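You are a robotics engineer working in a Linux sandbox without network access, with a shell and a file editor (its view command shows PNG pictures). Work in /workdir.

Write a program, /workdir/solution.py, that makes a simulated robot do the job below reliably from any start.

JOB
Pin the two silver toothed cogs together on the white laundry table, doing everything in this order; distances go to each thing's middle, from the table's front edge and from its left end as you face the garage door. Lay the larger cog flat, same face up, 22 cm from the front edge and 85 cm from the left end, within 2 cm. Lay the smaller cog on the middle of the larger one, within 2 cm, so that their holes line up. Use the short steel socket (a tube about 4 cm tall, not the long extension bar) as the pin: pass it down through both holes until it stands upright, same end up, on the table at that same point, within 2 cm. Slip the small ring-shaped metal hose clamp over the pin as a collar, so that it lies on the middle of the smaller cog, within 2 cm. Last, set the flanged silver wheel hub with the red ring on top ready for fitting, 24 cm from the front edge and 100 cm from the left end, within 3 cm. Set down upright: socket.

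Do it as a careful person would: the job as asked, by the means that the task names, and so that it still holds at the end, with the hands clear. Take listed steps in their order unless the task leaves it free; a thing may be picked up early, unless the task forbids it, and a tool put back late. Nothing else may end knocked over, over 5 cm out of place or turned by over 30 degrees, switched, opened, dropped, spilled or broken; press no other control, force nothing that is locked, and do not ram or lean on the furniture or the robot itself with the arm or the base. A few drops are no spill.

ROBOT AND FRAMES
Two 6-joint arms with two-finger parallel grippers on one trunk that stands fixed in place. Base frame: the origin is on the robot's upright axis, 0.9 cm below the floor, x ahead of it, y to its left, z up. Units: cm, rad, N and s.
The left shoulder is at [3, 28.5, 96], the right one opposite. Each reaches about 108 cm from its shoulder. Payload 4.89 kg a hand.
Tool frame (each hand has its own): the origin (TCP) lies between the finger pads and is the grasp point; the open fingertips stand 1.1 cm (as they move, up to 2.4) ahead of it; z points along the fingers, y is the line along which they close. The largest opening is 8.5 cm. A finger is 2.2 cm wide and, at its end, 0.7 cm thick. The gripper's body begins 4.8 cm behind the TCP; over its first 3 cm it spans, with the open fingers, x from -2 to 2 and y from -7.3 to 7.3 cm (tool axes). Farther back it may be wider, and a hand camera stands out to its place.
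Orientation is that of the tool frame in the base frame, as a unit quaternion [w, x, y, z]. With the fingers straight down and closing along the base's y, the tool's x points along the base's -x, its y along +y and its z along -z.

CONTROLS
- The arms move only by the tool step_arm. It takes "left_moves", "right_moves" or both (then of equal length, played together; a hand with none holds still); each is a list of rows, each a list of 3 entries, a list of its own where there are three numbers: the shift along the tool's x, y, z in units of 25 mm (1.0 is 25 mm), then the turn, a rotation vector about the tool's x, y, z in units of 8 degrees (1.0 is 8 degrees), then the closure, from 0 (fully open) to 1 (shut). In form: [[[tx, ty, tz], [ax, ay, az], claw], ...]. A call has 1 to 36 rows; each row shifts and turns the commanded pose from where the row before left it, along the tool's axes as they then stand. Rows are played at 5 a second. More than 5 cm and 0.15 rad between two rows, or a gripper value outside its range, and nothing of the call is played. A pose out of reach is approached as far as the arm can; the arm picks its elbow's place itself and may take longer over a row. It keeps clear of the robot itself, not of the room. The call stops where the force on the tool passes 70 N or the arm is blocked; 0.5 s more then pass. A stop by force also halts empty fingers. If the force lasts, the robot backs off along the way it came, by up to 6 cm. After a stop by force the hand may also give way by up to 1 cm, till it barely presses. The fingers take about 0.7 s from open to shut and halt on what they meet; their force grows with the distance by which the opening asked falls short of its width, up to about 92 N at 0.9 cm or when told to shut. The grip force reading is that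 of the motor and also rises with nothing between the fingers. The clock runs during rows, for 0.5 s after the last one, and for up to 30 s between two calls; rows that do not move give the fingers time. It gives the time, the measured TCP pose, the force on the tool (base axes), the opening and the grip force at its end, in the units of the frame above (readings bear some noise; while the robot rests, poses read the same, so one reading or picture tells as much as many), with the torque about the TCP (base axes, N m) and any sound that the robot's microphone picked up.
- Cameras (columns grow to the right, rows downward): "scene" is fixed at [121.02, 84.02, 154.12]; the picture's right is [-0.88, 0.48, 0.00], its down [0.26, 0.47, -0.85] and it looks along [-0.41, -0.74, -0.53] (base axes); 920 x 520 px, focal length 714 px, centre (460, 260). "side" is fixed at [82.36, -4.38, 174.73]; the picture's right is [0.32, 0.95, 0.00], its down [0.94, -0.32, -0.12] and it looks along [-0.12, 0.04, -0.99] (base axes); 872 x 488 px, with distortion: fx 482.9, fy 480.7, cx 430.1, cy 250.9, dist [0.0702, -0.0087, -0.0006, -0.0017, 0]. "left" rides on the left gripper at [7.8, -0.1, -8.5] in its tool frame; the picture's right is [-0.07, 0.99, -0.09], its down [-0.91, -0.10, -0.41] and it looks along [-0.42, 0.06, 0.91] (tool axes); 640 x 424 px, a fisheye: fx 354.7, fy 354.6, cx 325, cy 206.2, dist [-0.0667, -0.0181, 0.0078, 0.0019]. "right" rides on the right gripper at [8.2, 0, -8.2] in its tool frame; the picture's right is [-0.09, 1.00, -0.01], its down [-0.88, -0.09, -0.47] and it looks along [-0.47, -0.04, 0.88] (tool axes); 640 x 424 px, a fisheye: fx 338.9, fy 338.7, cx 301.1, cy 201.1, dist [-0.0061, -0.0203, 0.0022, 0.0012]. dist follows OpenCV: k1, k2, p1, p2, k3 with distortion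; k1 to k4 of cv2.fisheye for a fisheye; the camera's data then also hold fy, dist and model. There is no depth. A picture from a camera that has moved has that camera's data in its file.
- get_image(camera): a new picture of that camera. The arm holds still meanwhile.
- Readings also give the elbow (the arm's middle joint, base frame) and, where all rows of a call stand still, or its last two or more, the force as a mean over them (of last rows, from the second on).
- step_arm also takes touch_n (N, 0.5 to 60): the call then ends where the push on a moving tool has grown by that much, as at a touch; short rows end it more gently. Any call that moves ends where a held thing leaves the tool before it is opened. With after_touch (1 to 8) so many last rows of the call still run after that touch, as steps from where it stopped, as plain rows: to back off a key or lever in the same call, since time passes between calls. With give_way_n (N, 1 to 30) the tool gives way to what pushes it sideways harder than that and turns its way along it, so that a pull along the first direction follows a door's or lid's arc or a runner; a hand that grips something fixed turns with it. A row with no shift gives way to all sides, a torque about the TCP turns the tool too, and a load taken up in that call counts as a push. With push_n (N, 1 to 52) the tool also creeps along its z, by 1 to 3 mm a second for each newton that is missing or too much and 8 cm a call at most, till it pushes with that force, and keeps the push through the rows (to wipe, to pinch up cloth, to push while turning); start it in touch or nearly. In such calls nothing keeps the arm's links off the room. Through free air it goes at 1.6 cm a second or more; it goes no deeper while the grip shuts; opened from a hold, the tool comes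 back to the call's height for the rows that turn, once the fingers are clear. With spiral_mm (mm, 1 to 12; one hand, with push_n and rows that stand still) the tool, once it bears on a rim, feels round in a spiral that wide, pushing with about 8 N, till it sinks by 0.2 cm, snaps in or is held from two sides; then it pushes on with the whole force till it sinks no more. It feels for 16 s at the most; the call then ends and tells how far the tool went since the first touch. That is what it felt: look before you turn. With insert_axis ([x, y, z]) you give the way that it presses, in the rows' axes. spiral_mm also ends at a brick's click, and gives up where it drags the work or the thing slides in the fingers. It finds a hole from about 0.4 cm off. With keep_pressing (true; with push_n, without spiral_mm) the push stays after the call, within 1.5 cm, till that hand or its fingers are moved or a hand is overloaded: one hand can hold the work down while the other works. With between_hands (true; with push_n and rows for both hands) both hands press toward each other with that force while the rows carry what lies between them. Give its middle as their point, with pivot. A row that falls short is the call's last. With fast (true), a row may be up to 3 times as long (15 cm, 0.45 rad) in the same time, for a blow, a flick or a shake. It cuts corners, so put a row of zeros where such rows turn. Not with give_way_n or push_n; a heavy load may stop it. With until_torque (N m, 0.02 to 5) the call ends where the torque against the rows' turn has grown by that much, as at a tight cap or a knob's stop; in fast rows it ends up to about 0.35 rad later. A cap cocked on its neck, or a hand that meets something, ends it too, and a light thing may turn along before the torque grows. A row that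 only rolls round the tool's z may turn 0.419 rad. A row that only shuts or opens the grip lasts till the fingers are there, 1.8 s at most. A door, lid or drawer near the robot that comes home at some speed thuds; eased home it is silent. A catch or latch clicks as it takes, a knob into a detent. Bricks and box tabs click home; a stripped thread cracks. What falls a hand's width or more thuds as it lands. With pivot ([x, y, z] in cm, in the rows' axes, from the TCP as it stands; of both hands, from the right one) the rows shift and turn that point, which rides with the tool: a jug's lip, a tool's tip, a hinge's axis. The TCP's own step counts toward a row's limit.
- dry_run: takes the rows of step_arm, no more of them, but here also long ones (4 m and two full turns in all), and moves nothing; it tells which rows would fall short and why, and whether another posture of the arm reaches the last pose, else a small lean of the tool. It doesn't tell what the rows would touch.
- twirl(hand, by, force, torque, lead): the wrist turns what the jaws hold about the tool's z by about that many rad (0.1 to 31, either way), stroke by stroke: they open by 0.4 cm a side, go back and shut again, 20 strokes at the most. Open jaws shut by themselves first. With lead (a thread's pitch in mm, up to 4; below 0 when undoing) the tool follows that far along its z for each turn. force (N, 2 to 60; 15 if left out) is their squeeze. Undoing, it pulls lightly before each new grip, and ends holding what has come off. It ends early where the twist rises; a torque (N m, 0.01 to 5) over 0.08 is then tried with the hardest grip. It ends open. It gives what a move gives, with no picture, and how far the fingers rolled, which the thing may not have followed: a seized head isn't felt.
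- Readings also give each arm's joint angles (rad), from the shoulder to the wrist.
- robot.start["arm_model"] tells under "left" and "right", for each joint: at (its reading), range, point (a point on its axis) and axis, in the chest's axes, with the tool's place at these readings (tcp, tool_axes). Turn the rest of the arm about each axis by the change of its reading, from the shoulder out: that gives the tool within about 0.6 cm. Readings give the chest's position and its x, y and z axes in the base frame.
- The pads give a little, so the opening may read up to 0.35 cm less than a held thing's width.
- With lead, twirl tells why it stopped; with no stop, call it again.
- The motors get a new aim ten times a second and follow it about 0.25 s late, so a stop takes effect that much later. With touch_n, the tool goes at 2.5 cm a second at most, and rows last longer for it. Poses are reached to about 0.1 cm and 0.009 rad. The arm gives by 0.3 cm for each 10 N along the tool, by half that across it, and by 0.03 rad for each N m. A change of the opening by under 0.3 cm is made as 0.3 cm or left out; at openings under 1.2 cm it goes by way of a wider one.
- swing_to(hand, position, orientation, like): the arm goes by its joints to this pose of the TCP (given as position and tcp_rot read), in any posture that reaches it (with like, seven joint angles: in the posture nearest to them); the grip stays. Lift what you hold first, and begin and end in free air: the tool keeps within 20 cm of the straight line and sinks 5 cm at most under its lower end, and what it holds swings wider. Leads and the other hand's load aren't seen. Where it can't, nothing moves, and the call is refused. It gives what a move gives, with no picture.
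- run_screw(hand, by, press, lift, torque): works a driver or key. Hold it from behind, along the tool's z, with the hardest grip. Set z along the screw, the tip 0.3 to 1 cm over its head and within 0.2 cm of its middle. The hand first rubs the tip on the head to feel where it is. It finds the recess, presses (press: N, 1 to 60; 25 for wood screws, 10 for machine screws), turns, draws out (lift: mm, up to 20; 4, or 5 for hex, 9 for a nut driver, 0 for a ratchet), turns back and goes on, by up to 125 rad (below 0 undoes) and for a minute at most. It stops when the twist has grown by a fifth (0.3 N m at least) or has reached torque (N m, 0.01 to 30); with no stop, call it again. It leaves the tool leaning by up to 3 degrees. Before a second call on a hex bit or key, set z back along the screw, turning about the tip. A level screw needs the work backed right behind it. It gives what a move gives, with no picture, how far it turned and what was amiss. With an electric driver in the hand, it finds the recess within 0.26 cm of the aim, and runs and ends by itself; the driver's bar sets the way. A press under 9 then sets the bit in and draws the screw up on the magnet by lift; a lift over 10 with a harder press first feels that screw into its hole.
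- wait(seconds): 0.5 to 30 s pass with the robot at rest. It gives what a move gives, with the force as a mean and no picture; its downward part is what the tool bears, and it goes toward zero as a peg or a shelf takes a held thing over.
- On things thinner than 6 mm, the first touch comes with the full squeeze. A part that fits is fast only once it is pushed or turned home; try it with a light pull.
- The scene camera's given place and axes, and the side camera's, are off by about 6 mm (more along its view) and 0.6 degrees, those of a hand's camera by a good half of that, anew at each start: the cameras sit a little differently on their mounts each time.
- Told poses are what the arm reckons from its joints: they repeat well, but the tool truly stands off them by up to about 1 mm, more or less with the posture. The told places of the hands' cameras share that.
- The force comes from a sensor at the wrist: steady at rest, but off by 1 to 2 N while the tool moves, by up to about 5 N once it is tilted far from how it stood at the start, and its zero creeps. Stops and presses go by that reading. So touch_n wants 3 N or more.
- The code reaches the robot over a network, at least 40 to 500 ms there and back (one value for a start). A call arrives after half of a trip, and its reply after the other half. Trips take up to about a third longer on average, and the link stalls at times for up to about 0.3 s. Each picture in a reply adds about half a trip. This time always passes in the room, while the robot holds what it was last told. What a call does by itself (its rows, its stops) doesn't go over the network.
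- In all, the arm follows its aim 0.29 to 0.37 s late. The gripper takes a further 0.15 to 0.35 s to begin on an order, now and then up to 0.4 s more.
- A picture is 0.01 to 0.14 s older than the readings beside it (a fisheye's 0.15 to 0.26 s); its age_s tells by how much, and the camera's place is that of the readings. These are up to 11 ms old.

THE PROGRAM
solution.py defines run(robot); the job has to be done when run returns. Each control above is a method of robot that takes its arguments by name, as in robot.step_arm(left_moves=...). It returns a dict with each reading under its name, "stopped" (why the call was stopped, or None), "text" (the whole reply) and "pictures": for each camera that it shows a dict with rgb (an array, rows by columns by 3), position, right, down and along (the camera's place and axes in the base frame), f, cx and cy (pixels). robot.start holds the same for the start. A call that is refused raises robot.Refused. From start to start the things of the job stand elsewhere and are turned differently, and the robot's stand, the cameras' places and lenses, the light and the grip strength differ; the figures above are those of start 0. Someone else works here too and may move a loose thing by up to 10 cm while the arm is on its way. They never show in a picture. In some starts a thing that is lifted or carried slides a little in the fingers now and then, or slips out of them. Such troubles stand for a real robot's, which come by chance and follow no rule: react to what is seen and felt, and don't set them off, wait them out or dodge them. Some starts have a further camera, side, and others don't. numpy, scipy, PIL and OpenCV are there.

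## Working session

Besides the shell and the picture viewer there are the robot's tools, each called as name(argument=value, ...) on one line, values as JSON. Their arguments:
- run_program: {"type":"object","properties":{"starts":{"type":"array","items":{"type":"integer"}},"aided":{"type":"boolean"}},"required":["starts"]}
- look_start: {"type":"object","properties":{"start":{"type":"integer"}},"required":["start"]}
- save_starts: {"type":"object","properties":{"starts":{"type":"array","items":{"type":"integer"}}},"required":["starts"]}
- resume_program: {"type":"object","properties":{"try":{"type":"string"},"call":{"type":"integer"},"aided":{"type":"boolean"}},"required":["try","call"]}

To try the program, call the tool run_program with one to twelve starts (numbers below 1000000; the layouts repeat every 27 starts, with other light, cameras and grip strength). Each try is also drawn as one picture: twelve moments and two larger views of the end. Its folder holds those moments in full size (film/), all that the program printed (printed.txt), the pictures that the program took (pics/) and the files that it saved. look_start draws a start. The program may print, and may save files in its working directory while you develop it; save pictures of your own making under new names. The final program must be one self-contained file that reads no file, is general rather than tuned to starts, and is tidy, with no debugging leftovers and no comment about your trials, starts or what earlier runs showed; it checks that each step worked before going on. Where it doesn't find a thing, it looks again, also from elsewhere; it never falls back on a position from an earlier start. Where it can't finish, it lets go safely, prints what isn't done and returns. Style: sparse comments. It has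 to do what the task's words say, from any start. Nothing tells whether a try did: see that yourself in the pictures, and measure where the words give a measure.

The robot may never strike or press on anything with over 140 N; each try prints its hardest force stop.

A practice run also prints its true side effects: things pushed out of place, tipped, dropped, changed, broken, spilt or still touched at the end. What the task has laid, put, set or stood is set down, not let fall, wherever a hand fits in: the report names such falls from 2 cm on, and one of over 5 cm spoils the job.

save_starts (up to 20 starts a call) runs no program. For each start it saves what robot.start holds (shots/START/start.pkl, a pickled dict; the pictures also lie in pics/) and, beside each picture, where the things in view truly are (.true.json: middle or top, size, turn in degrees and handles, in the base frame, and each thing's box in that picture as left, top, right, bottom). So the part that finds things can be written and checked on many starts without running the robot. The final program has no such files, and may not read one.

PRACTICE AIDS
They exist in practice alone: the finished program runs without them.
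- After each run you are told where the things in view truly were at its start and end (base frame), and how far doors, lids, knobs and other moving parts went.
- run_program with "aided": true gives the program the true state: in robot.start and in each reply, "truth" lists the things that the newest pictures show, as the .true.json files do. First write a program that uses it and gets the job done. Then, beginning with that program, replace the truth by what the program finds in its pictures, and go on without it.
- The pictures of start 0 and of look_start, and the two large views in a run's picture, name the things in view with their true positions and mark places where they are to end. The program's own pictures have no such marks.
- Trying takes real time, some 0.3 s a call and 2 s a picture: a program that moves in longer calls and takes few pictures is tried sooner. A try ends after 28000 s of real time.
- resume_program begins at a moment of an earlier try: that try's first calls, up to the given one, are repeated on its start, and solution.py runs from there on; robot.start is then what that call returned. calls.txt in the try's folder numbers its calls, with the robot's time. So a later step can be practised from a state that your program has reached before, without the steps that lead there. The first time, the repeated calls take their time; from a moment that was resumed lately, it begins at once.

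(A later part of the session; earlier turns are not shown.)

```bash
cd /workdir; cat > lib.py <<'E'
import pickle, json, glob, os, numpy as np
def load(i):
    d=pickle.load(open(f'/workdir/shots/{i}/start.pkl','rb'))
    T={}
    for f in glob.glob(f'/workdir/shots/{i}/pics/*.true.json'):
        for t in json.load(open(f))['things']:
            T[t['name']]=t
    return d,T
def ids(): return sorted(int(x) for x in os.listdir('/workdir/shots'))
E
python3 -c "
from lib import *
for i in ids():
    d,T=load(i)
    print(i, list(d['pictures']))
    for n in sorted(T):
        t=T[n]
        print('   ',n,t.get('centre',t.get('top')),t.get('size'),t.get('yaw'),t.get('tilt'))
"
```

```text
0 ['scene', 'right', 'left', 'side']
    face cloth [77.1, 31.4, 77.2] None None None
    hose clamp [83.5, 11.9, 77.5] [4.1, 3.3, 1.2] -156.0 0
    large greasy cog [74.7, -8.8, 77.3] [8.0, 8.0, 0.9] -34.0 0
    laundry table [99.4, -7.5, 76.9] [164.0, 68.0] -87.0 None
    small greasy cog [75.0, 6.8, 77.3] [6.4, 6.4, 0.9] -65.0 0
    ten mm socket [95.5, -0.3, 78.8] [1.8, 1.7, 3.8] -26.0 0
    wheel hub [100.4, -11.8, 79.5] [7.2, 7.2, 5.2] -88.0 0
1 ['scene', 'right', 'left', 'side']
    face cloth [77.1, 16.5, 76.8] None None None
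    hose clamp [61.3, -11.3, 77.1] [4.1, 3.3, 1.2] -49.0 0
    large greasy cog [74.8, -35.4, 76.9] [8.0, 8.0, 0.9] -47.0 0
    laundry table [92.8, -25.5, 76.5] [164.0, 68.0] -96.0 None
    small greasy cog [76.3, -10.0, 76.9] [6.4, 6.4, 0.9] 84.0 0
    ten mm socket [88.1, -5.9, 78.4] [1.8, 1.7, 3.8] 138.0 0
    wheel hub [97.1, -33.2, 79.1] [7.2, 7.2, 5.2] -162.0 0
2 ['scene', 'right', 'left', 'side']
    face cloth [75.7, 21.4, 76.2] None None None
    hose clamp [70.7, -30.4, 76.5] [4.1, 3.3, 1.2] 126.0 0
    hub bearing [88.5, -15.7, 81.6] None None None
    large greasy cog [73.3, -15.6, 76.3] [8.0, 8.0, 0.9] -89.0 0
    laundry table [94.3, -19.4, 75.9] [164.0, 68.0] -92.0 None
    pet bowl [72.3, 49.5, 78.6] [19.0, 18.5, 5.5] 119.0 0
    small greasy cog [77.9, -5.8, 76.3] [6.4, 6.4, 0.9] 18.0 0
    ten mm socket [89.2, -4.7, 77.8] [1.8, 1.7, 3.8] -109.0 0
    wheel hub [88.5, -15.7, 78.5] [7.2, 7.2, 5.2] -94.0 0
3 ['scene', 'right', 'left', 'side']
    dish towel [79.7, -80.4, 77.2] None None None
    face cloth [78.9, 19.8, 77.0] None None None
    hose clamp [64.2, -23.8, 77.3] [4.1, 3.3, 1.2] 3.0 0
    kibble tub [93.3, 46.6, 83.7] [13.0, 12.7, 14.0] -81.0 0
    large greasy cog [79.4, -35.5, 77.1] [8.0, 8.0, 0.9] 168.0 0
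    laundry table [98.3, -20.6, 76.7] [164.0, 68.0] -91.0 None
    pet bowl [73.4, 47.2, 79.4] [19.0, 18.5, 5.5] 84.0 0
    small greasy cog [80.6, -5.3, 77.1] [6.4, 6.4, 0.9] 89.0 0
    ten mm socket [100.0, -9.7, 78.6] [1.8, 1.7, 3.8] 10.0 0
    wheel hub [107.4, -26.2, 79.3] [7.2, 7.2, 5.2] -87.0 0
4 ['scene', 'right', 'left', 'side']
    face cloth [76.3, 21.8, 75.6] None None None
    hose clamp [76.1, -35.2, 75.9] [4.1, 3.3, 1.2] 126.0 0
    large greasy cog [65.3, -25.9, 75.7] [8.0, 8.0, 0.9] -114.0 0
    laundry table [96.4, -18.3, 75.3] [164.0, 68.0] -90.0 None
    small greasy cog [70.2, -6.5, 75.7] [6.4, 6.4, 0.9] -97.0 0
    ten mm socket [76.9, -6.2, 77.2] [1.8, 1.7, 3.8] 179.0 0
    wheel hub [100.4, -22.1, 77.9] [7.2, 7.2, 5.2] -172.0 0
5 ['scene', 'right', 'left', 'side']
    face cloth [79.5, 35.0, 75.4] None None None
    hose clamp [76.0, -5.7, 75.7] [4.1, 3.3, 1.2] -129.0 0
    large greasy cog [73.0, -15.5, 75.6] [8.0, 8.0, 0.9] 99.0 0
    laundry table [103.6, -2.8, 75.1] [164.0, 68.0] -84.0 None
    small greasy cog [76.1, 2.6, 75.6] [6.4, 6.4, 0.9] 16.0 0
    ten mm socket [96.7, 4.0, 77.0] [1.8, 1.7, 3.8] 58.0 0
    wheel hub [101.0, -9.3, 77.7] [7.2, 7.2, 5.2] -4.0 0
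6 ['scene', 'right', 'left', 'side']
    face cloth [31.0, 74.0, 76.9] None None None
    hose clamp [40.5, 50.8, 77.2] [4.1, 3.3, 1.2] -19.0 0
    large greasy cog [74.2, 52.7, 77.0] [8.0, 8.0, 0.9] 69.0 0
    laundry table [74.5, 62.9, 76.6] [164.0, 68.0] -41.0 None
    small greasy cog [57.5, 60.8, 77.0] [6.4, 6.4, 0.9] -47.0 0
    ten mm socket [71.4, 76.2, 78.5] [1.8, 1.7, 3.8] -61.0 0
    wheel hub [90.1, 66.6, 79.2] [7.2, 7.2, 5.2] 61.0 0
7 ['scene', 'right', 'left', 'side']
    face cloth [73.5, 27.2, 76.2] None None None
    hose clamp [67.6, -33.8, 76.5] [4.1, 3.3, 1.2] 144.0 0
    large greasy cog [86.1, -22.7, 76.4] [8.0, 8.0, 0.9] 97.0 0
    laundry table [95.3, -12.0, 75.9] [164.0, 68.0] -88.0 None
    small greasy cog [80.8, 2.1, 76.4] [6.4, 6.4, 0.9] -92.0 0
    ten mm socket [90.5, 1.5, 77.8] [1.8, 1.7, 3.8] 23.0 0
    wheel hub [102.0, -35.7, 78.5] [7.2, 7.2, 5.2] -16.0 0
8 ['scene', 'right', 'left', 'side']
    face cloth [38.3, 77.1, 76.4] None None None
    hose clamp [64.6, 35.7, 76.7] [4.1, 3.3, 1.2] 62.0 0
    large greasy cog [82.6, 48.2, 76.6] [8.0, 8.0, 0.9] 21.0 0
    laundry table [81.3, 64.4, 76.1] [164.0, 68.0] -43.0 None
    small greasy cog [64.5, 66.4, 76.6] [6.4, 6.4, 0.9] 52.0 0
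    ten mm socket [75.3, 72.3, 78.0] [1.8, 1.7, 3.8] -18.0 0
    wheel hub [83.2, 68.9, 78.7] [7.2, 7.2, 5.2] 140.0 0
9 ['scene', 'right', 'left', 'side']
    face cloth [76.9, 30.4, 75.8] None None None
    hose clamp [64.9, -4.7, 76.1] [4.1, 3.3, 1.2] -69.0 0
    large greasy cog [87.7, -24.6, 76.0] [8.0, 8.0, 0.9] 45.0 0
    laundry table [100.6, -7.7, 75.5] [164.0, 68.0] -85.0 None
    small greasy cog [81.8, 6.3, 76.0] [6.4, 6.4, 0.9] 67.0 0
    ten mm socket [90.2, 7.7, 77.4] [1.8, 1.7, 3.8] -30.0 0
    wheel hub [96.9, -8.6, 78.1] [7.2, 7.2, 5.2] 95.0 0
10 ['scene', 'right', 'left', 'side']
    face cloth [74.4, 29.1, 77.2] None None None
    hose clamp [68.9, 8.1, 77.5] [4.1, 3.3, 1.2] -58.0 0
    large greasy cog [82.6, -20.0, 77.3] [8.0, 8.0, 0.9] 145.0 0
    laundry table [97.3, -9.5, 76.9] [164.0, 68.0] -86.0 None
    small greasy cog [85.3, 4.6, 77.3] [6.4, 6.4, 0.9] -163.0 0
    ten mm socket [95.2, 3.0, 78.8] [1.8, 1.7, 3.8] 157.0 0
    wheel hub [108.8, -24.0, 79.5] [7.2, 7.2, 5.2] -6.0 0
11 ['scene', 'right', 'left', 'side']
    face cloth [71.6, 32.3, 77.0] None None None
    hose clamp [74.1, -25.7, 77.3] [4.1, 3.3, 1.2] -36.0 0
    large greasy cog [87.5, -8.6, 77.1] [8.0, 8.0, 0.9] 13.0 0
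    laundry table [96.2, -5.2, 76.7] [164.0, 68.0] -83.0 None
    small greasy cog [86.4, 12.2, 77.1] [6.4, 6.4, 0.9] 179.0 0
    ten mm socket [98.2, 8.2, 78.6] [1.8, 1.7, 3.8] -160.0 0
    wheel hub [101.6, -16.0, 79.3] [7.2, 7.2, 5.2] 108.0 0
12 ['scene', 'right', 'left', 'side']
    face cloth [72.8, 24.8, 76.0] None None None
    hose clamp [61.8, -22.7, 76.3] [4.1, 3.3, 1.2] -168.0 0
    large greasy cog [75.2, -31.1, 76.1] [8.0, 8.0, 0.9] -104.0 0
    laundry table [95.2, -14.1, 75.7] [164.0, 68.0] -87.0 None
    small greasy cog [76.4, -3.9, 76.1] [6.4, 6.4, 0.9] -17.0 0
    ten mm socket [89.1, -7.3, 77.6] [1.8, 1.7, 3.8] -78.0 0
    wheel hub [98.8, -6.8, 78.3] [7.2, 7.2, 5.2] 95.0 0
13 ['scene', 'right', 'left', 'side']
    face cloth [76.6, 26.9, 75.5] None None None
    hose clamp [72.6, -5.3, 75.8] [4.1, 3.3, 1.2] 178.0 0
    large greasy cog [79.5, -26.0, 75.6] [8.0, 8.0, 0.9] 75.0 0
    laundry table [98.9, -12.0, 75.2] [164.0, 68.0] -87.0 None
    small greasy cog [83.1, -2.9, 75.6] [6.4, 6.4, 0.9] 93.0 0
    ten mm socket [91.2, 2.3, 77.1] [1.8, 1.7, 3.8] 175.0 0
    wheel hub [95.6, -8.8, 77.8] [7.2, 7.2, 5.2] 170.0 0
14 ['scene', 'right', 'left', 'side']
    face cloth [79.4, 17.9, 77.0] None None None
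    hose clamp [63.5, -0.4, 77.3] [4.1, 3.3, 1.2] -4.0 0
    large greasy cog [72.4, -31.4, 77.2] [8.0, 8.0, 0.9] 33.0 0
    laundry table [95.0, -24.2, 76.7] [164.0, 68.0] -96.0 None
    small greasy cog [72.0, -2.8, 77.2] [6.4, 6.4, 0.9] -88.0 0
    ten mm socket [94.2, -11.6, 78.6] [1.8, 1.7, 3.8] 14.0 0
    wheel hub [97.1, -22.9, 79.3] [7.2, 7.2, 5.2] -19.0 0
15 ['scene', 'right', 'left', 'side']
    face cloth [76.3, 20.3, 76.6] None None None
    hose clamp [63.8, -7.4, 76.9] [4.1, 3.3, 1.2] -133.0 0
    hub bearing [91.1, -28.6, 82.0] None None None
    large greasy cog [75.2, -27.5, 76.7] [8.0, 8.0, 0.9] 169.0 0
    laundry table [92.8, -21.4, 76.3] [164.0, 68.0] -95.0 None
    small greasy cog [76.2, -4.3, 76.7] [6.4, 6.4, 0.9] 85.0 0
    ten mm socket [89.4, -8.4, 78.2] [1.8, 1.7, 3.8] 100.0 0
    wheel hub [91.1, -28.6, 78.9] [7.2, 7.2, 5.2] 106.0 0
16 ['scene', 'right', 'left', 'side']
    dish towel [12.3, -112.1, 77.4] None None None
    hose clamp [62.2, -70.3, 77.5] [4.1, 3.3, 1.2] -126.0 0
    large greasy cog [41.8, -77.2, 77.3] [8.0, 8.0, 0.9] -74.0 0
    laundry table [64.2, -77.1, 76.9] [164.0, 68.0] -130.0 None
    small greasy cog [60.7, -57.7, 77.3] [6.4, 6.4, 0.9] 55.0 0
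    ten mm socket [76.5, -66.5, 78.8] [1.8, 1.7, 3.8] -125.0 0
    wheel hub [71.7, -80.7, 79.5] [7.2, 7.2, 5.2] -115.0 0
17 ['scene', 'right', 'left', 'side']
    face cloth [78.6, 20.7, 76.1] None None None
    hose clamp [67.4, 1.2, 76.4] [4.1, 3.3, 1.2] 156.0 0
    large greasy cog [78.9, -25.6, 76.2] [8.0, 8.0, 0.9] 120.0 0
    laundry table [97.7, -19.9, 75.8] [164.0, 68.0] -91.0 None
    small greasy cog [78.4, -7.8, 76.2] [6.4, 6.4, 0.9] -22.0 0
    ten mm socket [99.7, -4.9, 77.7] [1.8, 1.7, 3.8] -129.0 0
    wheel hub [99.0, -21.9, 78.4] [7.2, 7.2, 5.2] 89.0 0
18 ['scene', 'right', 'left', 'side']
    face cloth [82.2, 16.4, 76.2] None None None
    hose clamp [69.4, -15.8, 76.5] [4.1, 3.3, 1.2] 114.0 0
    hub bearing [101.3, -40.1, 81.6] None None None
    large greasy cog [86.6, -38.9, 76.4] [8.0, 8.0, 0.9] 81.0 0
    laundry table [100.3, -24.6, 75.9] [164.0, 68.0] -93.0 None
    small greasy cog [86.0, -13.9, 76.4] [6.4, 6.4, 0.9] 87.0 0
    ten mm socket [105.3, -20.5, 77.8] [1.8, 1.7, 3.8] 79.0 0
    wheel hub [101.3, -40.1, 78.5] [7.2, 7.2, 5.2] -71.0 0
19 ['scene', 'right', 'left', 'side']
    face cloth [76.5, 22.7, 76.4] None None None
    hose clamp [66.3, 1.0, 76.7] [4.1, 3.3, 1.2] -173.0 0
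    hub bearing [95.5, -31.8, 81.8] None None None
    large greasy cog [73.9, -13.5, 76.6] [8.0, 8.0, 0.9] -64.0 0
    laundry table [95.7, -17.8, 76.2] [164.0, 68.0] -91.0 None
    small greasy cog [79.0, 0.8, 76.6] [6.4, 6.4, 0.9] -103.0 0
    ten mm socket [97.3, -0.1, 78.0] [1.8, 1.7, 3.8] -132.0 0
    wheel hub [95.5, -31.8, 78.7] [7.2, 7.2, 5.2] 171.0 0
20 ['scene', 'right', 'left', 'side']
    face cloth [82.0, 23.7, 75.6] None None None
    hose clamp [68.3, -17.3, 75.9] [4.1, 3.3, 1.2] 25.0 0
    large greasy cog [82.1, -23.2, 75.7] [8.0, 8.0, 0.9] -49.0 0
    laundry table [102.2, -16.4, 75.3] [164.0, 68.0] -90.0 None
    small greasy cog [86.5, -1.4, 75.7] [6.4, 6.4, 0.9] -9.0 0
    ten mm socket [101.3, -7.4, 77.2] [1.8, 1.7, 3.8] -98.0 0
    wheel hub [97.1, -33.6, 77.9] [7.2, 7.2, 5.2] 8.0 0
21 ['scene', 'right', 'left', 'side']
    face cloth [72.6, 27.9, 76.7] None None None
    hose clamp [60.8, 0.0, 77.0] [4.1, 3.3, 1.2] -174.0 0
    kibble tub [87.3, 60.1, 83.4] [13.0, 12.7, 14.0] -133.0 0
    large greasy cog [72.2, -11.4, 76.9] [8.0, 8.0, 0.9] -175.0 0
    laundry table [95.0, -11.0, 76.4] [164.0, 68.0] -87.0 None
    pet bowl [67.6, 59.9, 79.2] [19.0, 18.5, 5.5] 62.0 0
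    plastic cup [98.8, 40.9, 82.0] [7.8, 7.6, 11.0] 47.0 0
    small greasy cog [76.1, 6.7, 76.9] [6.4, 6.4, 0.9] -179.0 0
    socket extension [99.5, 14.4, 77.0] [12.8, 1.3, 1.1] 78.0 0
    ten mm socket [90.0, -1.2, 78.3] [1.8, 1.7, 3.8] 61.0 0
    wheel hub [101.9, -9.3, 79.0] [7.2, 7.2, 5.2] 162.0 0
22 ['scene', 'right', 'left', 'side']
    face cloth [78.8, 21.8, 75.9] None None None
    hose clamp [67.6, -21.8, 76.2] [4.1, 3.3, 1.2] -133.0 0
    large greasy cog [71.7, -36.3, 76.1] [8.0, 8.0, 0.9] -180.0 0
    laundry table [97.5, -19.0, 75.6] [164.0, 68.0] -92.0 None
    small greasy cog [68.3, -6.0, 76.1] [6.4, 6.4, 0.9] 153.0 0
    ten mm socket [98.0, -20.5, 77.5] [1.8, 1.7, 3.8] 75.0 0
    wheel hub [102.8, -27.3, 78.2] [7.2, 7.2, 5.2] -2.0 0
23 ['scene', 'right', 'left', 'side']
    face cloth [81.9, 13.9, 75.5] None None None
    hose clamp [66.1, -26.9, 75.8] [4.1, 3.3, 1.2] 153.0 0
    large greasy cog [81.7, -34.2, 75.7] [8.0, 8.0, 0.9] 6.0 0
    laundry table [97.1, -28.3, 75.2] [164.0, 68.0] -97.0 None
    small greasy cog [83.1, -9.0, 75.7] [6.4, 6.4, 0.9] -174.0 0
    ten mm socket [93.8, -15.6, 77.1] [1.8, 1.7, 3.8] -38.0 0
    wheel hub [104.6, -20.3, 77.8] [7.2, 7.2, 5.2] 84.0 0
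24 ['scene', 'right', 'left', 'side']
    face cloth [73.4, 30.1, 75.8] None None None
    hose clamp [75.4, -27.2, 76.1] [4.1, 3.3, 1.2] -100.0 0
    large greasy cog [79.8, -2.1, 75.9] [8.0, 8.0, 0.9] -15.0 0
    laundry table [96.0, -8.7, 75.5] [164.0, 68.0] -86.0 None
    small greasy cog [75.4, 7.5, 75.9] [6.4, 6.4, 0.9] -179.0 0
    ten mm socket [97.8, 4.2, 77.4] [1.8, 1.7, 3.8] -153.0 0
    wheel hub [99.1, -9.4, 78.1] [7.2, 7.2, 5.2] -171.0 0
25 ['scene', 'right', 'left', 'side']
    dish towel [80.1, -76.4, 77.5] None None None
    face cloth [82.4, 23.8, 77.2] None None None
    hose clamp [73.7, -4.8, 77.5] [4.1, 3.3, 1.2] 15.0 0
    large greasy cog [82.9, -28.4, 77.4] [8.0, 8.0, 0.9] 128.0 0
    laundry table [100.6, -17.3, 76.9] [164.0, 68.0] -93.0 None
    small greasy cog [83.2, -4.5, 77.4] [6.4, 6.4, 0.9] 174.0 0
    ten mm socket [94.2, -13.7, 78.8] [1.8, 1.7, 3.8] -132.0 0
    wheel hub [104.5, -24.2, 79.5] [7.2, 7.2, 5.2] 17.0 0
26 ['scene', 'right', 'left', 'side']
    face cloth [71.8, 31.9, 76.8] None None None
    hose clamp [64.1, -5.0, 77.1] [4.1, 3.3, 1.2] 51.0 0
    hub bearing [91.7, 1.1, 82.2] None None None
    kibble tub [85.5, 59.2, 83.5] [13.0, 12.7, 14.0] -101.0 0
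    large greasy cog [78.0, -0.3, 76.9] [8.0, 8.0, 0.9] -92.0 0
    laundry table [95.9, -5.9, 76.5] [164.0, 68.0] -84.0 None
    pet bowl [63.1, 62.2, 79.2] [19.0, 18.5, 5.5] 105.0 0
    plastic cup [94.0, 46.7, 82.0] [7.8, 7.6, 11.0] 50.0 0
    small greasy cog [76.5, 11.1, 76.9] [6.4, 6.4, 0.9] -97.0 0
    socket extension [101.2, 18.5, 77.1] [13.7, 1.4, 1.2] 152.0 0
    ten mm socket [99.6, -2.0, 78.4] [1.8, 1.7, 3.8] -135.0 0
    wheel hub [91.7, 1.1, 79.1] [7.2, 7.2, 5.2] 176.0 0
27 ['scene', 'right', 'left', 'side']
    face cloth [77.1, 31.4, 77.2] None None None
    hose clamp [83.4, 12.0, 77.5] [4.1, 3.3, 1.2] -156.0 0
    large greasy cog [74.7, -8.8, 77.3] [8.0, 8.0, 0.9] -34.0 0
    laundry table [99.5, -7.5, 76.9] [164.0, 68.0] -87.0 None
    small greasy cog [75.0, 6.8, 77.3] [6.4, 6.4, 0.9] -65.0 0
    ten mm socket [95.5, -0.3, 78.8] [1.8, 1.7, 3.8] -26.0 0
    wheel hub [100.4, -11.8, 79.5] [7.2, 7.2, 5.2] -88.0 0
28 ['scene', 'right', 'left', 'side']
    face cloth [77.1, 16.5, 76.8] None None None
    hose clamp [61.3, -11.3, 77.1] [4.1, 3.3, 1.2] -49.0 0
    large greasy cog [74.8, -35.4, 76.9] [8.0, 8.0, 0.9] -47.0 0
    laundry table [92.8, -25.5, 76.5] [164.0, 68.0] -96.0 None
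    small greasy cog [76.3, -10.0, 76.9] [6.4, 6.4, 0.9] 84.0 0
    ten mm socket [88.1, -5.9, 78.4] [1.8, 1.7, 3.8] 138.0 0
    wheel hub [97.1, -33.2, 79.1] [7.2, 7.2, 5.2] -162.0 0
29 ['scene', 'right', 'left', 'side']
    face cloth [75.7, 21.4, 76.2] None None None
    hose clamp [70.7, -30.4, 76.5] [4.1, 3.3, 1.2] 126.0 0
    large greasy cog [73.3, -15.6, 76.3] [8.0, 8.0, 0.9] -89.0 0
    laundry table [94.3, -19.4, 75.9] [164.0, 68.0] -92.0 None
    small greasy cog [77.9, -5.8, 76.3] [6.4, 6.4, 0.9] 18.0 0
    ten mm socket [89.2, -4.7, 77.8] [1.8, 1.7, 3.8] -109.0 0
    wheel hub [88.5, -15.7, 78.5] [7.2, 7.2, 5.2] -94.0 0
30 ['scene', 'right', 'left', 'side']
    hose clamp [64.2, -23.8, 77.3] [4.1, 3.3, 1.2] 3.0 0
    large greasy cog [79.4, -35.5, 77.1] [8.0, 8.0, 0.9] 168.0 0
    laundry table [98.3, -20.6, 76.7] [164.0, 68.0] -91.0 None
    small greasy cog [80.6, -5.3, 77.1] [6.4, 6.4, 0.9] 89.0 0
    ten mm socket [100.0, -9.7, 78.6] [1.8, 1.7, 3.8] 10.0 0
    wheel hub [107.4, -26.2, 79.3] [7.2, 7.2, 5.2] -87.0 0
31 ['scene', 'right', 'left', 'side']
    face cloth [76.3, 21.8, 75.6] None None None
    hose clamp [76.1, -35.3, 75.9] [4.1, 3.3, 1.2] 126.0 0
    large greasy cog [65.3, -25.9, 75.7] [8.0, 8.0, 0.9] -114.0 0
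    laundry table [96.4, -18.3, 75.3] [164.0, 68.0] -90.0 None
    small greasy cog [70.2, -6.5, 75.7] [6.4, 6.4, 0.9] -97.0 0
    ten mm socket [76.9, -6.2, 77.2] [1.8, 1.7, 3.8] 179.0 0
    wheel hub [100.4, -22.1, 77.9] [7.2, 7.2, 5.2] -172.0 0
32 ['scene', 'right', 'left', 'side']
    dish towel [92.2, -64.4, 75.7] None None None
    face cloth [79.5, 35.0, 75.4] None None None
    hose clamp [76.0, -5.7, 75.7] [4.1, 3.3, 1.2] -129.0 0
    large greasy cog [73.0, -15.6, 75.6] [8.0, 8.0, 0.9] 99.0 0
    laundry table [103.6, -2.9, 75.1] [164.0, 68.0] -84.0 None
    small greasy cog [76.1, 2.5, 75.6] [6.4, 6.4, 0.9] 16.0 0
    ten mm socket [96.7, 4.0, 77.0] [1.8, 1.7, 3.8] 58.0 0
    wheel hub [101.0, -9.4, 77.7] [7.2, 7.2, 5.2] -4.0 0
33 ['scene', 'right', 'left', 'side']
    face cloth [31.0, 74.0, 76.9] None None None
    hose clamp [40.5, 50.8, 77.2] [4.1, 3.3, 1.2] -19.0 0
    large greasy cog [74.2, 52.7, 77.0] [8.0, 8.0, 0.9] 69.0 0
    laundry table [74.5, 62.9, 76.6] [164.0, 68.0] -41.0 None
    small greasy cog [57.5, 60.8, 77.0] [6.4, 6.4, 0.9] -47.0 0
    ten mm socket [71.4, 76.2, 78.5] [1.8, 1.7, 3.8] -61.0 0
    wheel hub [90.1, 66.6, 79.2] [7.2, 7.2, 5.2] 61.0 0
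34 ['scene', 'right', 'left', 'side']
    face cloth [73.5, 27.2, 76.2] None None None
    hose clamp [67.6, -33.8, 76.5] [4.1, 3.3, 1.2] 144.0 0
    large greasy cog [86.1, -22.7, 76.4] [8.0, 8.0, 0.9] 97.0 0
    laundry table [95.3, -12.0, 75.9] [164.0, 68.0] -88.0 None
    small greasy cog [80.8, 2.1, 76.4] [6.4, 6.4, 0.9] -92.0 0
    ten mm socket [90.5, 1.5, 77.8] [1.8, 1.7, 3.8] 23.0 0
    wheel hub [102.0, -35.7, 78.5] [7.2, 7.2, 5.2] -16.0 0
35 ['scene', 'right', 'left', 'side']
    face cloth [38.3, 77.1, 76.4] None None None
    hose clamp [64.6, 35.7, 76.7] [4.1, 3.3, 1.2] 62.0 0
    large greasy cog [82.6, 48.2, 76.6] [8.0, 8.0, 0.9] 21.0 0
    laundry table [81.3, 64.4, 76.1] [164.0, 68.0] -43.0 None
    small greasy cog [64.5, 66.4, 76.6] [6.4, 6.4, 0.9] 52.0 0
    ten mm socket [75.3, 72.3, 78.0] [1.8, 1.7, 3.8] -18.0 0
    wheel hub [83.2, 68.9, 78.7] [7.2, 7.2, 5.2] 140.0 0
43 ['scene', 'right', 'left', 'side']
    dish towel [12.3, -112.1, 77.4] None None None
    hose clamp [62.2, -70.3, 77.5] [4.1, 3.3, 1.2] -126.0 0
    large greasy cog [41.8, -77.2, 77.3] [8.0, 8.0, 0.9] -74.0 0
    laundry table [64.2, -77.1, 76.9] [164.0, 68.0] -130.0 None
    small greasy cog [60.7, -57.7, 77.3] [6.4, 6.4, 0.9] 55.0 0
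    ten mm socket [76.5, -66.5, 78.8] [1.8, 1.7, 3.8] -125.0 0
    wheel hub [71.7, -80.7, 79.5] [7.2, 7.2, 5.2] -115.0 0
54 ['scene', 'right', 'left', 'side']
    dish towel [85.2, -68.5, 77.4] None None None
    face cloth [77.1, 31.4, 77.2] None None None
    hose clamp [83.5, 11.9, 77.5] [4.1, 3.3, 1.2] -156.0 0
    large greasy cog [74.7, -8.8, 77.3] [8.0, 8.0, 0.9] -34.0 0
    laundry table [99.4, -7.5, 76.9] [164.0, 68.0] -87.0 None
    small greasy cog [75.0, 6.8, 77.3] [6.4, 6.4, 0.9] -65.0 0
    ten mm socket [95.5, -0.3, 78.8] [1.8, 1.7, 3.8] -26.0 0
    wheel hub [100.4, -11.8, 79.5] [7.2, 7.2, 5.2] -88.0 0
81 ['scene', 'right', 'left', 'side']
    face cloth [77.1, 31.4, 77.2] None None None
    hose clamp [83.5, 11.9, 77.5] [4.1, 3.3, 1.2] -156.0 0
    hub bearing [100.4, -11.8, 82.6] None None None
    large greasy cog [74.7, -8.8, 77.3] [8.0, 8.0, 0.9] -34.0 0
    laundry table [99.4, -7.5, 76.9] [164.0, 68.0] -87.0 None
    small greasy cog [75.0, 6.8, 77.3] [6.4, 6.4, 0.9] -65.0 0
    ten mm socket [95.5, -0.3, 78.8] [1.8, 1.7, 3.8] -26.0 0
    wheel hub [100.4, -11.8, 79.5] [7.2, 7.2, 5.2] -88.0 0
108 ['scene', 'right', 'left', 'side']
    face cloth [77.1, 31.4, 77.2] None None None
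    hose clamp [83.5, 11.9, 77.5] [4.1, 3.3, 1.2] -156.0 0
    large greasy cog [74.7, -8.8, 77.3] [8.0, 8.0, 0.9] -34.0 0
    laundry table [99.4, -7.5, 76.9] [164.0, 68.0] -87.0 None
    small greasy cog [75.0, 6.8, 77.3] [6.4, 6.4, 0.9] -65.0 0
    ten mm socket [95.5, -0.3, 78.8] [1.8, 1.7, 3.8] -26.0 0
    wheel hub [100.4, -11.8, 79.5] [7.2, 7.2, 5.2] -88.0 0
```

```bash
cd /workdir; cat > mont.py <<'E'
from lib import *
import cv2,sys
def mont(ims,cols,w=None):
    h=max(i.shape[0] for i in ims); W=max(i.shape[1] for i in ims)
    rows=(len(ims)+cols-1)//cols
    M=np.zeros((rows*h,cols*W,3),np.uint8)
    for k,i in enumerate(ims):
        if i.ndim==2: i=np.dstack([i]*3)
        M[k//cols*h:k//cols*h+i.shape[0],k%cols*W:k%cols*W+i.shape[1]]=i
    return M
def save(n,M): cv2.imwrite('/workdir/pics/'+n,M[...,::-1] if M.ndim==3 else M)
def lab(im,s):
    im=np.ascontiguousarray(im).copy(); cv2.putText(im,str(s),(4,16),0,0.55,(255,255,0),2); return im
E
python3 -c "
from mont import *
for name,r in (('a',range(0,9)),('b',range(9,18)),('c',range(18,27))):
    save(f'm_scene_{name}.png',mont([lab(cv2.resize(load(i)[0]['pictures']['scene']['rgb'],None,fx=.7,fy=.7,interpolation=cv2.INTER_AREA),i) for i in r],3))
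"
```

```text
(no output)
```

View /workdir/pics/m_scene_a.png

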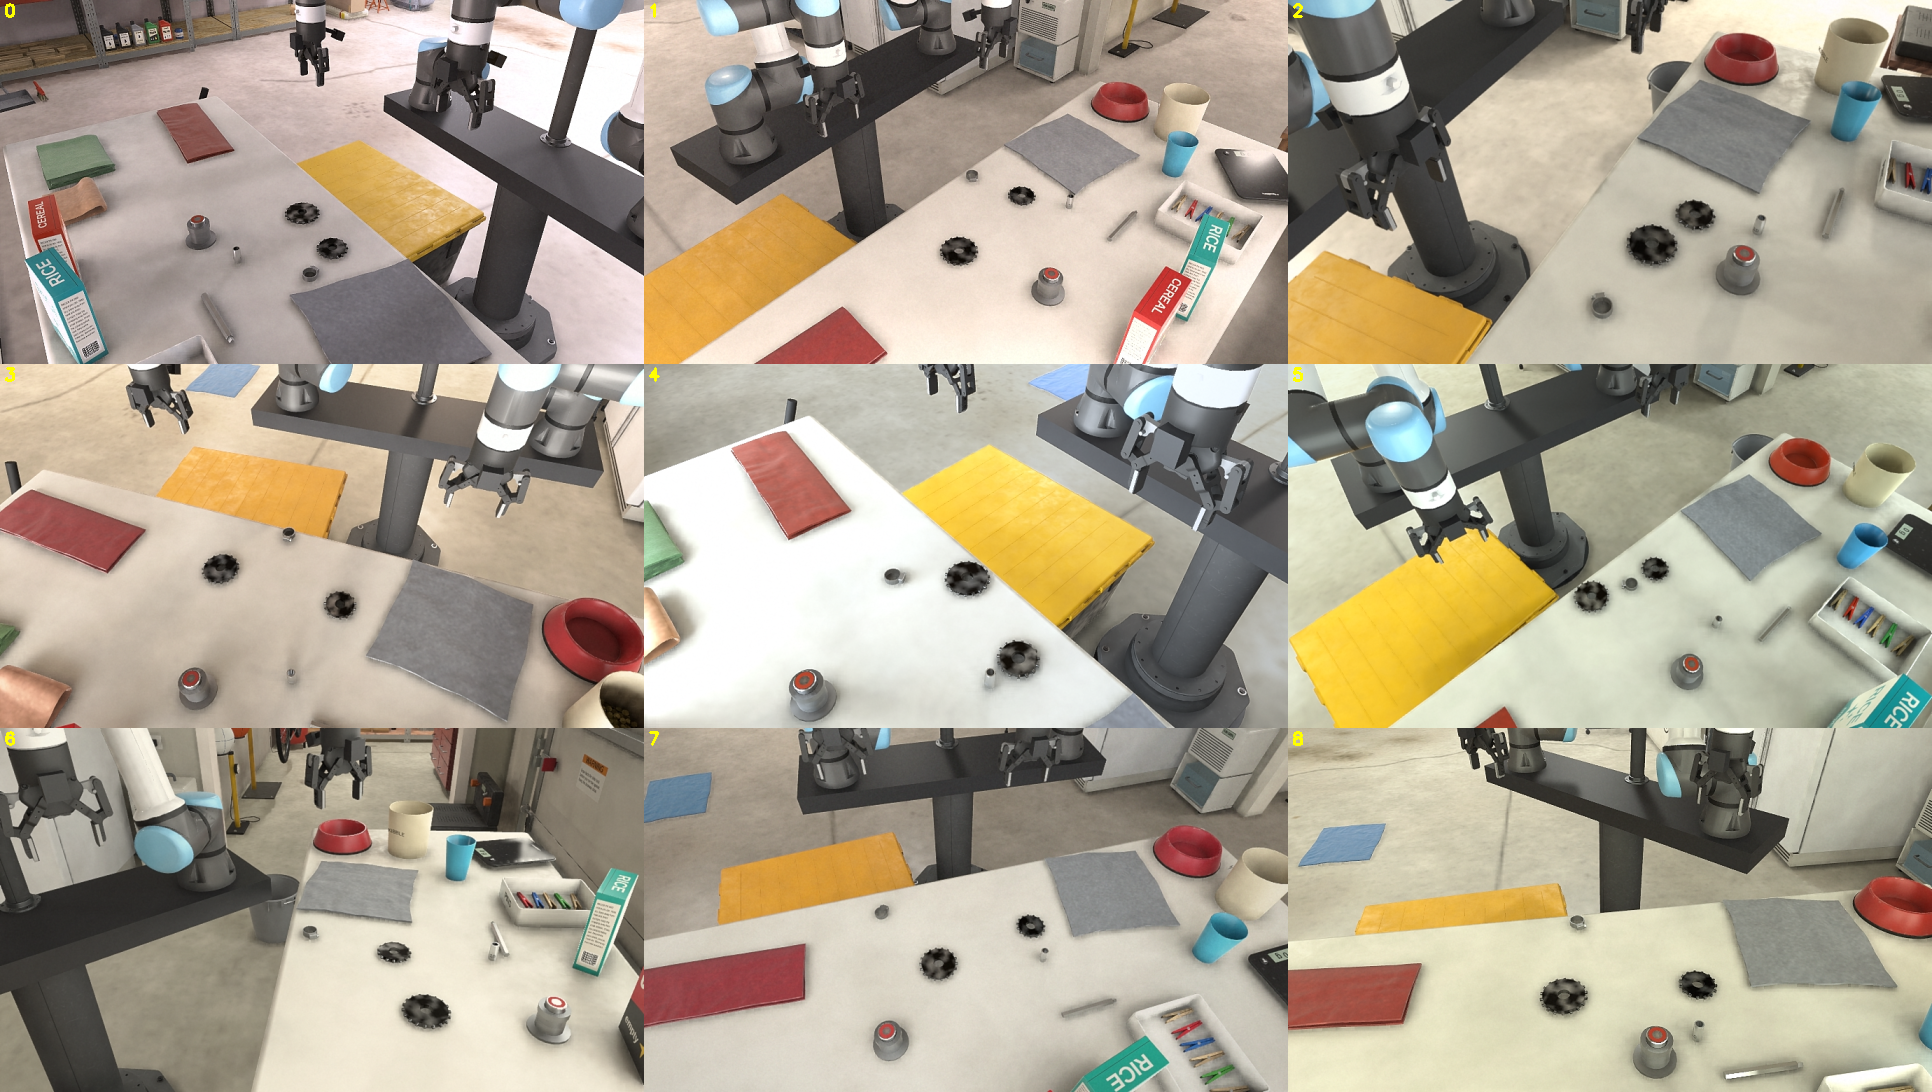

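View /workdir/pics/m_scene_b.png

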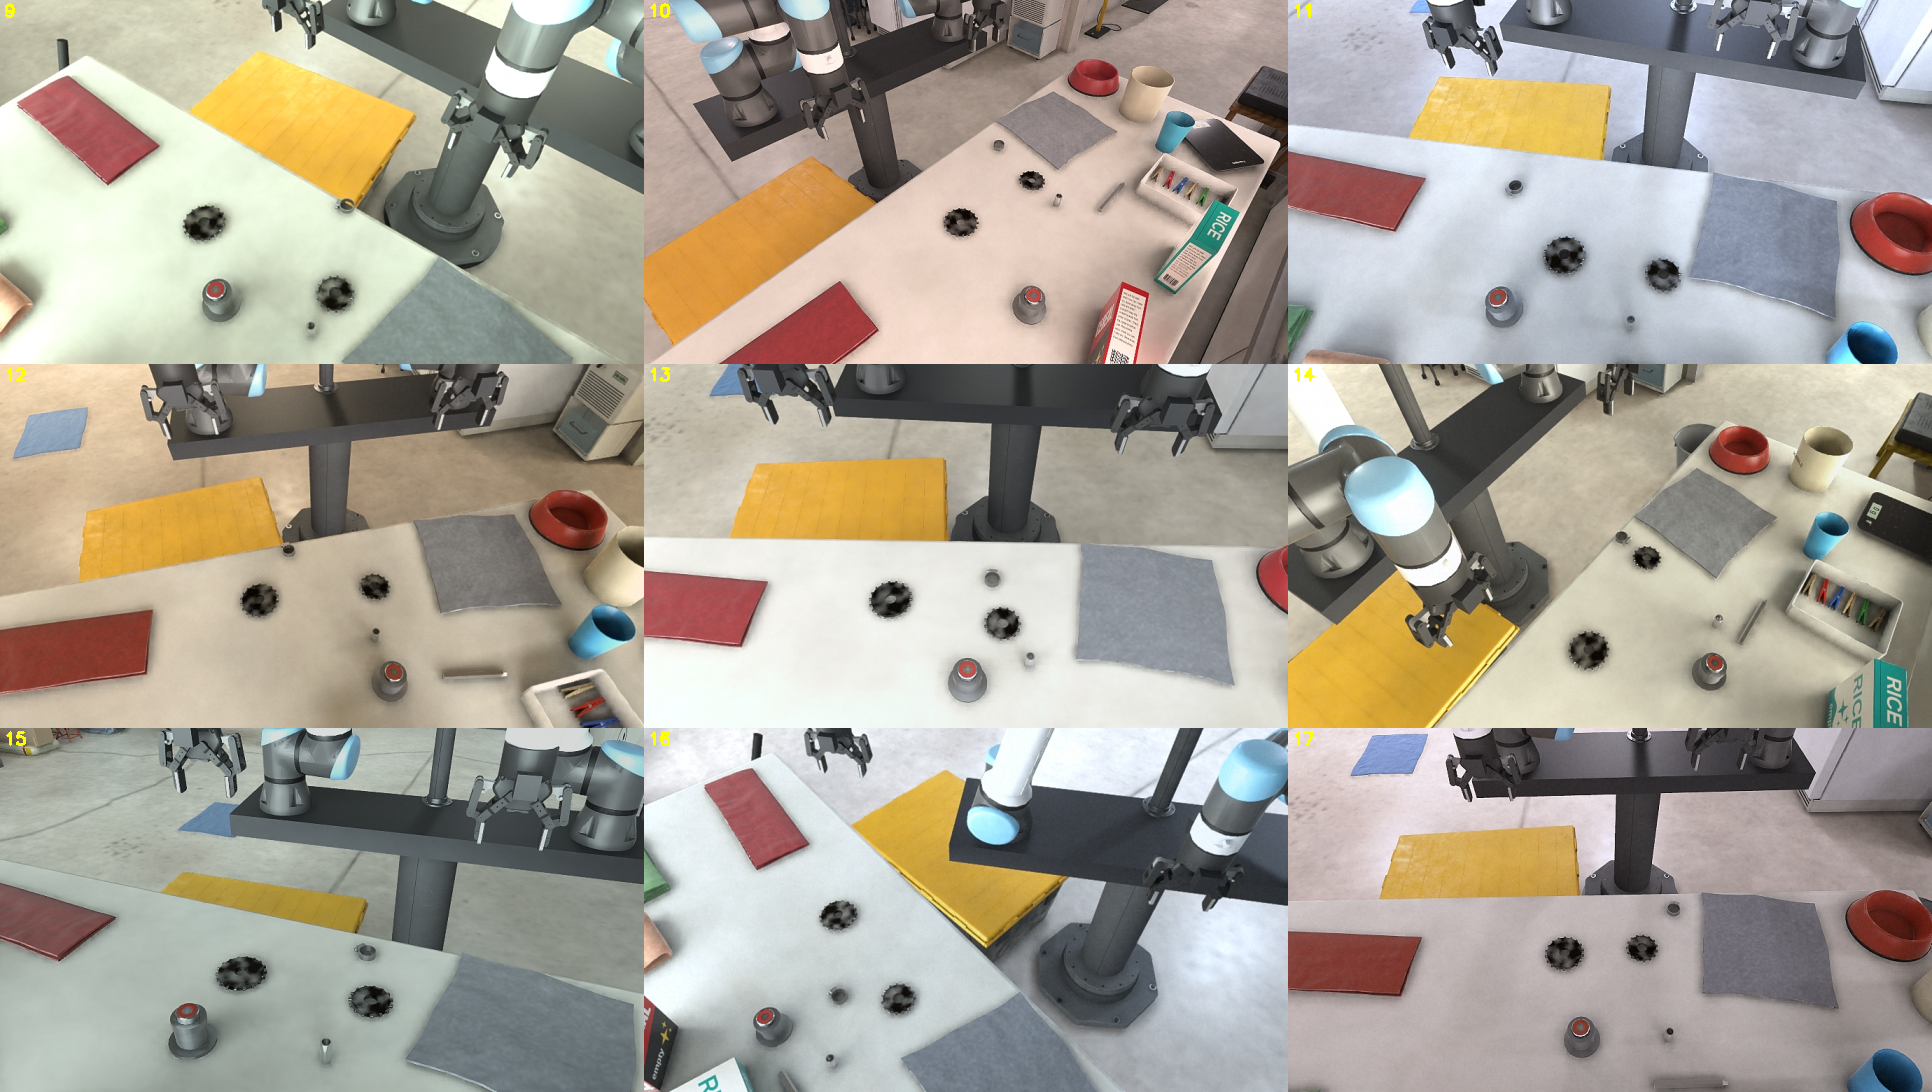

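```bash
cd /workdir; cat > solution.py <<'E'
import numpy as np, pickle
from scipy.spatial.transform import Rotation as Rot

def quat(q): return Rot.from_quat([q[1],q[2],q[3],q[0]]).as_matrix()
DOWN=np.diag([-1.,1,-1])
def ori(yaw,tilt): return Rot.from_euler('ZY',[yaw,-tilt],degrees=True).as_matrix()@DOWN
class A:
    def __init__(s,robot): s.r=robot; s.last=robot.start; s.claw={'left':0,'right':0}; s.log=[]
    def pose(s,h): return np.array(s.last[h+'_position']),quat(s.last[h+'_tcp_rot'])
    def move(s,h,p,R,step=4,**kw):
        p0,R0=s.pose(h); p=np.array(p,float)
        w=Rot.from_matrix(R0.T@R).as_rotvec()
        n=int(max(1,np.ceil(np.linalg.norm(p-p0)/step),np.ceil(np.linalg.norm(w)/.13)))
        rows=[]
        for k in range(n):
            Rk=R0@Rot.from_rotvec(w*k/n).as_matrix()
            rows.append([(Rk.T@(p-p0)/n/2.5).tolist(),(np.degrees(w)/n/8).tolist(),s.claw[h]])
        s.last=s.r.step_arm(**{h+'_moves':rows},**kw)
        p1,R1=s.pose(h)
        print('move',h,p,'err',np.round(p1-p,2),np.round(Rot.from_matrix(R1@R.T).as_rotvec(),4),s.last['stopped'],s.last['time_s'],list(s.last['pictures']),s.last[h+'_force'],s.last[h+'_joint angles'])
    def grip(s,h,c):
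        s.claw[h]=c
        s.last=s.r.step_arm(**{h+'_moves':[[[0,0,0],[0,0,0],c]]})
        print('grip',c,s.last[h+'_grip_width'],s.last[h+'_finger_force'],s.last['time_s'],s.last[h+'_position'])
    def pic(s,h):
        r=s.r.get_image(camera=h)
        s.log.append((h,r,{k:v for k,v in s.last.items() if k!='pictures'}))
        return r
def run(robot):
    a=A(robot)
    T={t['name']:t for t in robot.start['truth']} if isinstance(robot.start['truth'],list) else {t['name']:t for t in robot.start['truth']['things']}
    z=T['laundry table']['top'][2]
    h='right'
    c=np.array(T['large greasy cog']['centre'])
    a.move('left',[50,50,110],ori(0,0))
    a.move(h,c+[0,0,20],ori(15,0)); r=a.pic(h); print(r.keys(), r['text']); print(a.last['text'])
    a.move(h,c+[0,0,8],ori(15,0)); a.pic(h)
    a.move(h,c+[0,0,3],ori(15,0)); a.pic(h)
    a.move(h,c+[6,2,4],ori(15,-20)); a.pic(h)
    a.move(h,c+[0,0,10],ori(15,0))
    for cl in (.1,.25,.5,.6,.8,1,0):
        a.grip(h,cl); a.pic(h)
    for n,t,hs in (('small greasy cog',0,(3,)),('hose clamp',15,(8,3)),('ten mm socket',30,(8,4)),('wheel hub',35,(10,6))):
        c=np.array(T[n]['centre'])
        a.move(h,c+[0,0,12],ori(20,t))
        for dh in hs:
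            a.move(h,c+[0,0,dh],ori(20,t)); a.pic(h)
        a.move(h,c+[0,0,12],ori(20,t))
    for cl in (0,.25,.5,.8,1):
        a.move(h,[76,-25,z+4],ori(0,0)); a.grip(h,cl)
        a.move(h,[76,-25,z],ori(0,0),step=.2,touch_n=4); print(a.last['text']) if cl==0 else None
        print('TOUCH',cl,a.pose(h)[0][2]-z)
    a.move(h,[76,-25,z+10],ori(0,0))
    print(robot.dry_run(right_moves=[[[-20,0,0],[0,0,0],0]])['text'])
    pickle.dump(a.log,open('log.pkl','wb'))
E
```

```text
(no output)
```

run_program(starts=[0], aided=true)

```text
start 0: the program ran to its end; ended at 73 s after 63 calls; force stops 0; side effects: none; picture: runs/003_start0/film.png
truly, at the start (base frame, cm): large greasy cog middle [74.7, -8.8, 77.3], turned -34.0 degrees; laundry table top [99.4, -7.5, 76.9], turned -87.0 degrees; small greasy cog middle [75.0, 6.8, 77.3], turned -65.0 degrees; ten mm socket middle [95.5, -0.3, 78.8], turned -26.0 degrees; hose clamp middle [83.5, 11.9, 77.5], turned -156.0 degrees; wheel hub middle [100.4, -11.8, 79.5], turned -88.0 degrees; face cloth middle [77.1, 31.4, 77.2], its own corners [[90.3, 15.5, 77.2], [93.0, 43.5, 77.2], [64.7, 46.7, 77.2], [62.1, 18.6, 77.2]], 100% lying open
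truly, at the end (base frame, cm): large greasy cog middle [74.7, -8.8, 77.3], turned -34.0 degrees; laundry table top [99.4, -7.5, 76.9], turned -87.0 degrees; small greasy cog middle [75.0, 6.8, 77.3], turned -65.0 degrees; ten mm socket middle [95.5, -0.3, 78.8], turned -26.0 degrees; hose clamp middle [83.5, 11.9, 77.5], turned -156.0 degrees; wheel hub middle [100.4, -11.8, 79.5], turned -88.0 degrees; hub bearing middle [100.4, -11.8, 82.6], slid to 0.0 (shut 0.0, open 1.1); pet bowl middle [72.0, 61.9, 79.6], turned 105.0 degrees
truly, parts that move: hub bearing slides from 0 (shut) to 11 (open) mm: 0 at the start, 0 to 0 on the way, 0 at the end; clothespin jaw turns from 0 (shut) to 15 (open) degrees: -0 at the start, -0 to -0 on the way, -0 at the end; clothespin jaw turns from 0 (shut) to 15 (open) degrees: -0 at the start, -0 to -0 on the way, -0 at the end; clothespin jaw turns from 0 (shut) to 15 (open) degrees: -0 at the start, -0 to -0 on the way, -0 at the end
got
TOUCH 0 1.059999999999988
move right [ 76.  -25.   80.9] err [-0.04  0.02 -0.01] [ 0.     0.002 -0.004] None 51.1 [] [0.2, -0.1, -0.6] [0.052, 0.737, 0.0, 1.44, 2.176, 1.571, 0.058]
grip 0.25 6.43 0.0 52.5 [76.04, -25.0, 80.9]
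move right [ 76.  -25.   76.9] err [0.01 0.04 1.74] [ 0.     0.002 -0.004] stopped in row 15 (right hand): the force on the tool changed by as much as was asked; the commanded pose now lies on the row's line, as far along as the tool got 56.0 [] [-0.1, 0.3, 0.9] [0.051, 0.77, 0.0, 1.447, 2.215, 1.571, 0.056]
TOUCH 0.25 1.7399999999999949
move right [ 76.  -25.   80.9] err [-0.04 -0.05 -0.03] [0.    0.002 0.004] None 56.9 [] [0.1, 0.3, -0.4] [0.051, 0.737, 0.0, 1.44, 2.175, 1.571, 0.047]
grip 0.5 4.24 0.1 58.4 [75.96, -25.05, 80.89]
move right [ 76.  -25.   76.9] err [-0.04 -0.05  2.18] [0.    0.004 0.004] stopped in row 12 (right hand): the force on the tool changed by as much as was asked; the commanded pose now lies on the row's line, as far along as the tool got 61.4 [] [0.1, 0.1, 0.5] [0.051, 0.763, 0.0, 1.449, 2.208, 1.571, 0.047]
TOUCH 0.5 2.1799999999999926
move right [ 76.  -25.   80.9] err [0.01 0.03 0.02] [ 0.     0.    -0.004] None 62.3 [] [0.5, -0.3, -0.3] [0.052, 0.738, 0.0, 1.44, 2.176, 1.571, 0.056]
grip 0.8 1.72 0.2 63.8 [76.03, -24.98, 80.94]
move right [ 76.  -25.   76.9] err [0.02 0.03 2.38] [ 0.     0.    -0.004] stopped in row 11 (right hand): the force on the tool changed by as much as was asked; the commanded pose now lies on the row's line, as far along as the tool got 66.6 [] [-0.4, 0.3, 0.6] [0.052, 0.761, 0.0, 1.447, 2.208, 1.571, 0.056]
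TOUCH 0.8 2.3799999999999955
move right [ 76.  -25.   80.9] err [ 0.    0.01 -0.02] [0.    0.    0.006] None 67.5 [] [0.3, 0.0, 0.0] [0.051, 0.738, 0.0, 1.44, 2.178, 1.571, 0.047]
grip 1 0.0 67.3 68.8 [76.01, -24.98, 80.89]
move right [ 76.  -25.   76.9] err [0.03 0.01 2.36] [ 0.     0.    -0.004] stopped in row 11 (right hand): the force on the tool changed by as much as was asked; the commanded pose now lies on the row's line, as far along as the tool got 71.6 [] [0.1, 0.3, 0.6] [0.051, 0.761, 0.0, 1.447, 2.208, 1.571, 0.054]
TOUCH 1 2.3599999999999994
move right [ 76.  -25.   86.9] err [-0.09 -0.08 -0.06] [ 0.    -0.002  0.006] None 72.7 [] [0.2, 0.1, -0.6] [0.051, 0.66, 0.0, 1.403, 2.066, 1.571, 0.045]
right hand would fall short: row 1 (row 1: joint 3 at its end (1 is at the shoulder); short by 30.1 cm and 0.0 rad; no clear posture reaches the last pose from here)
```

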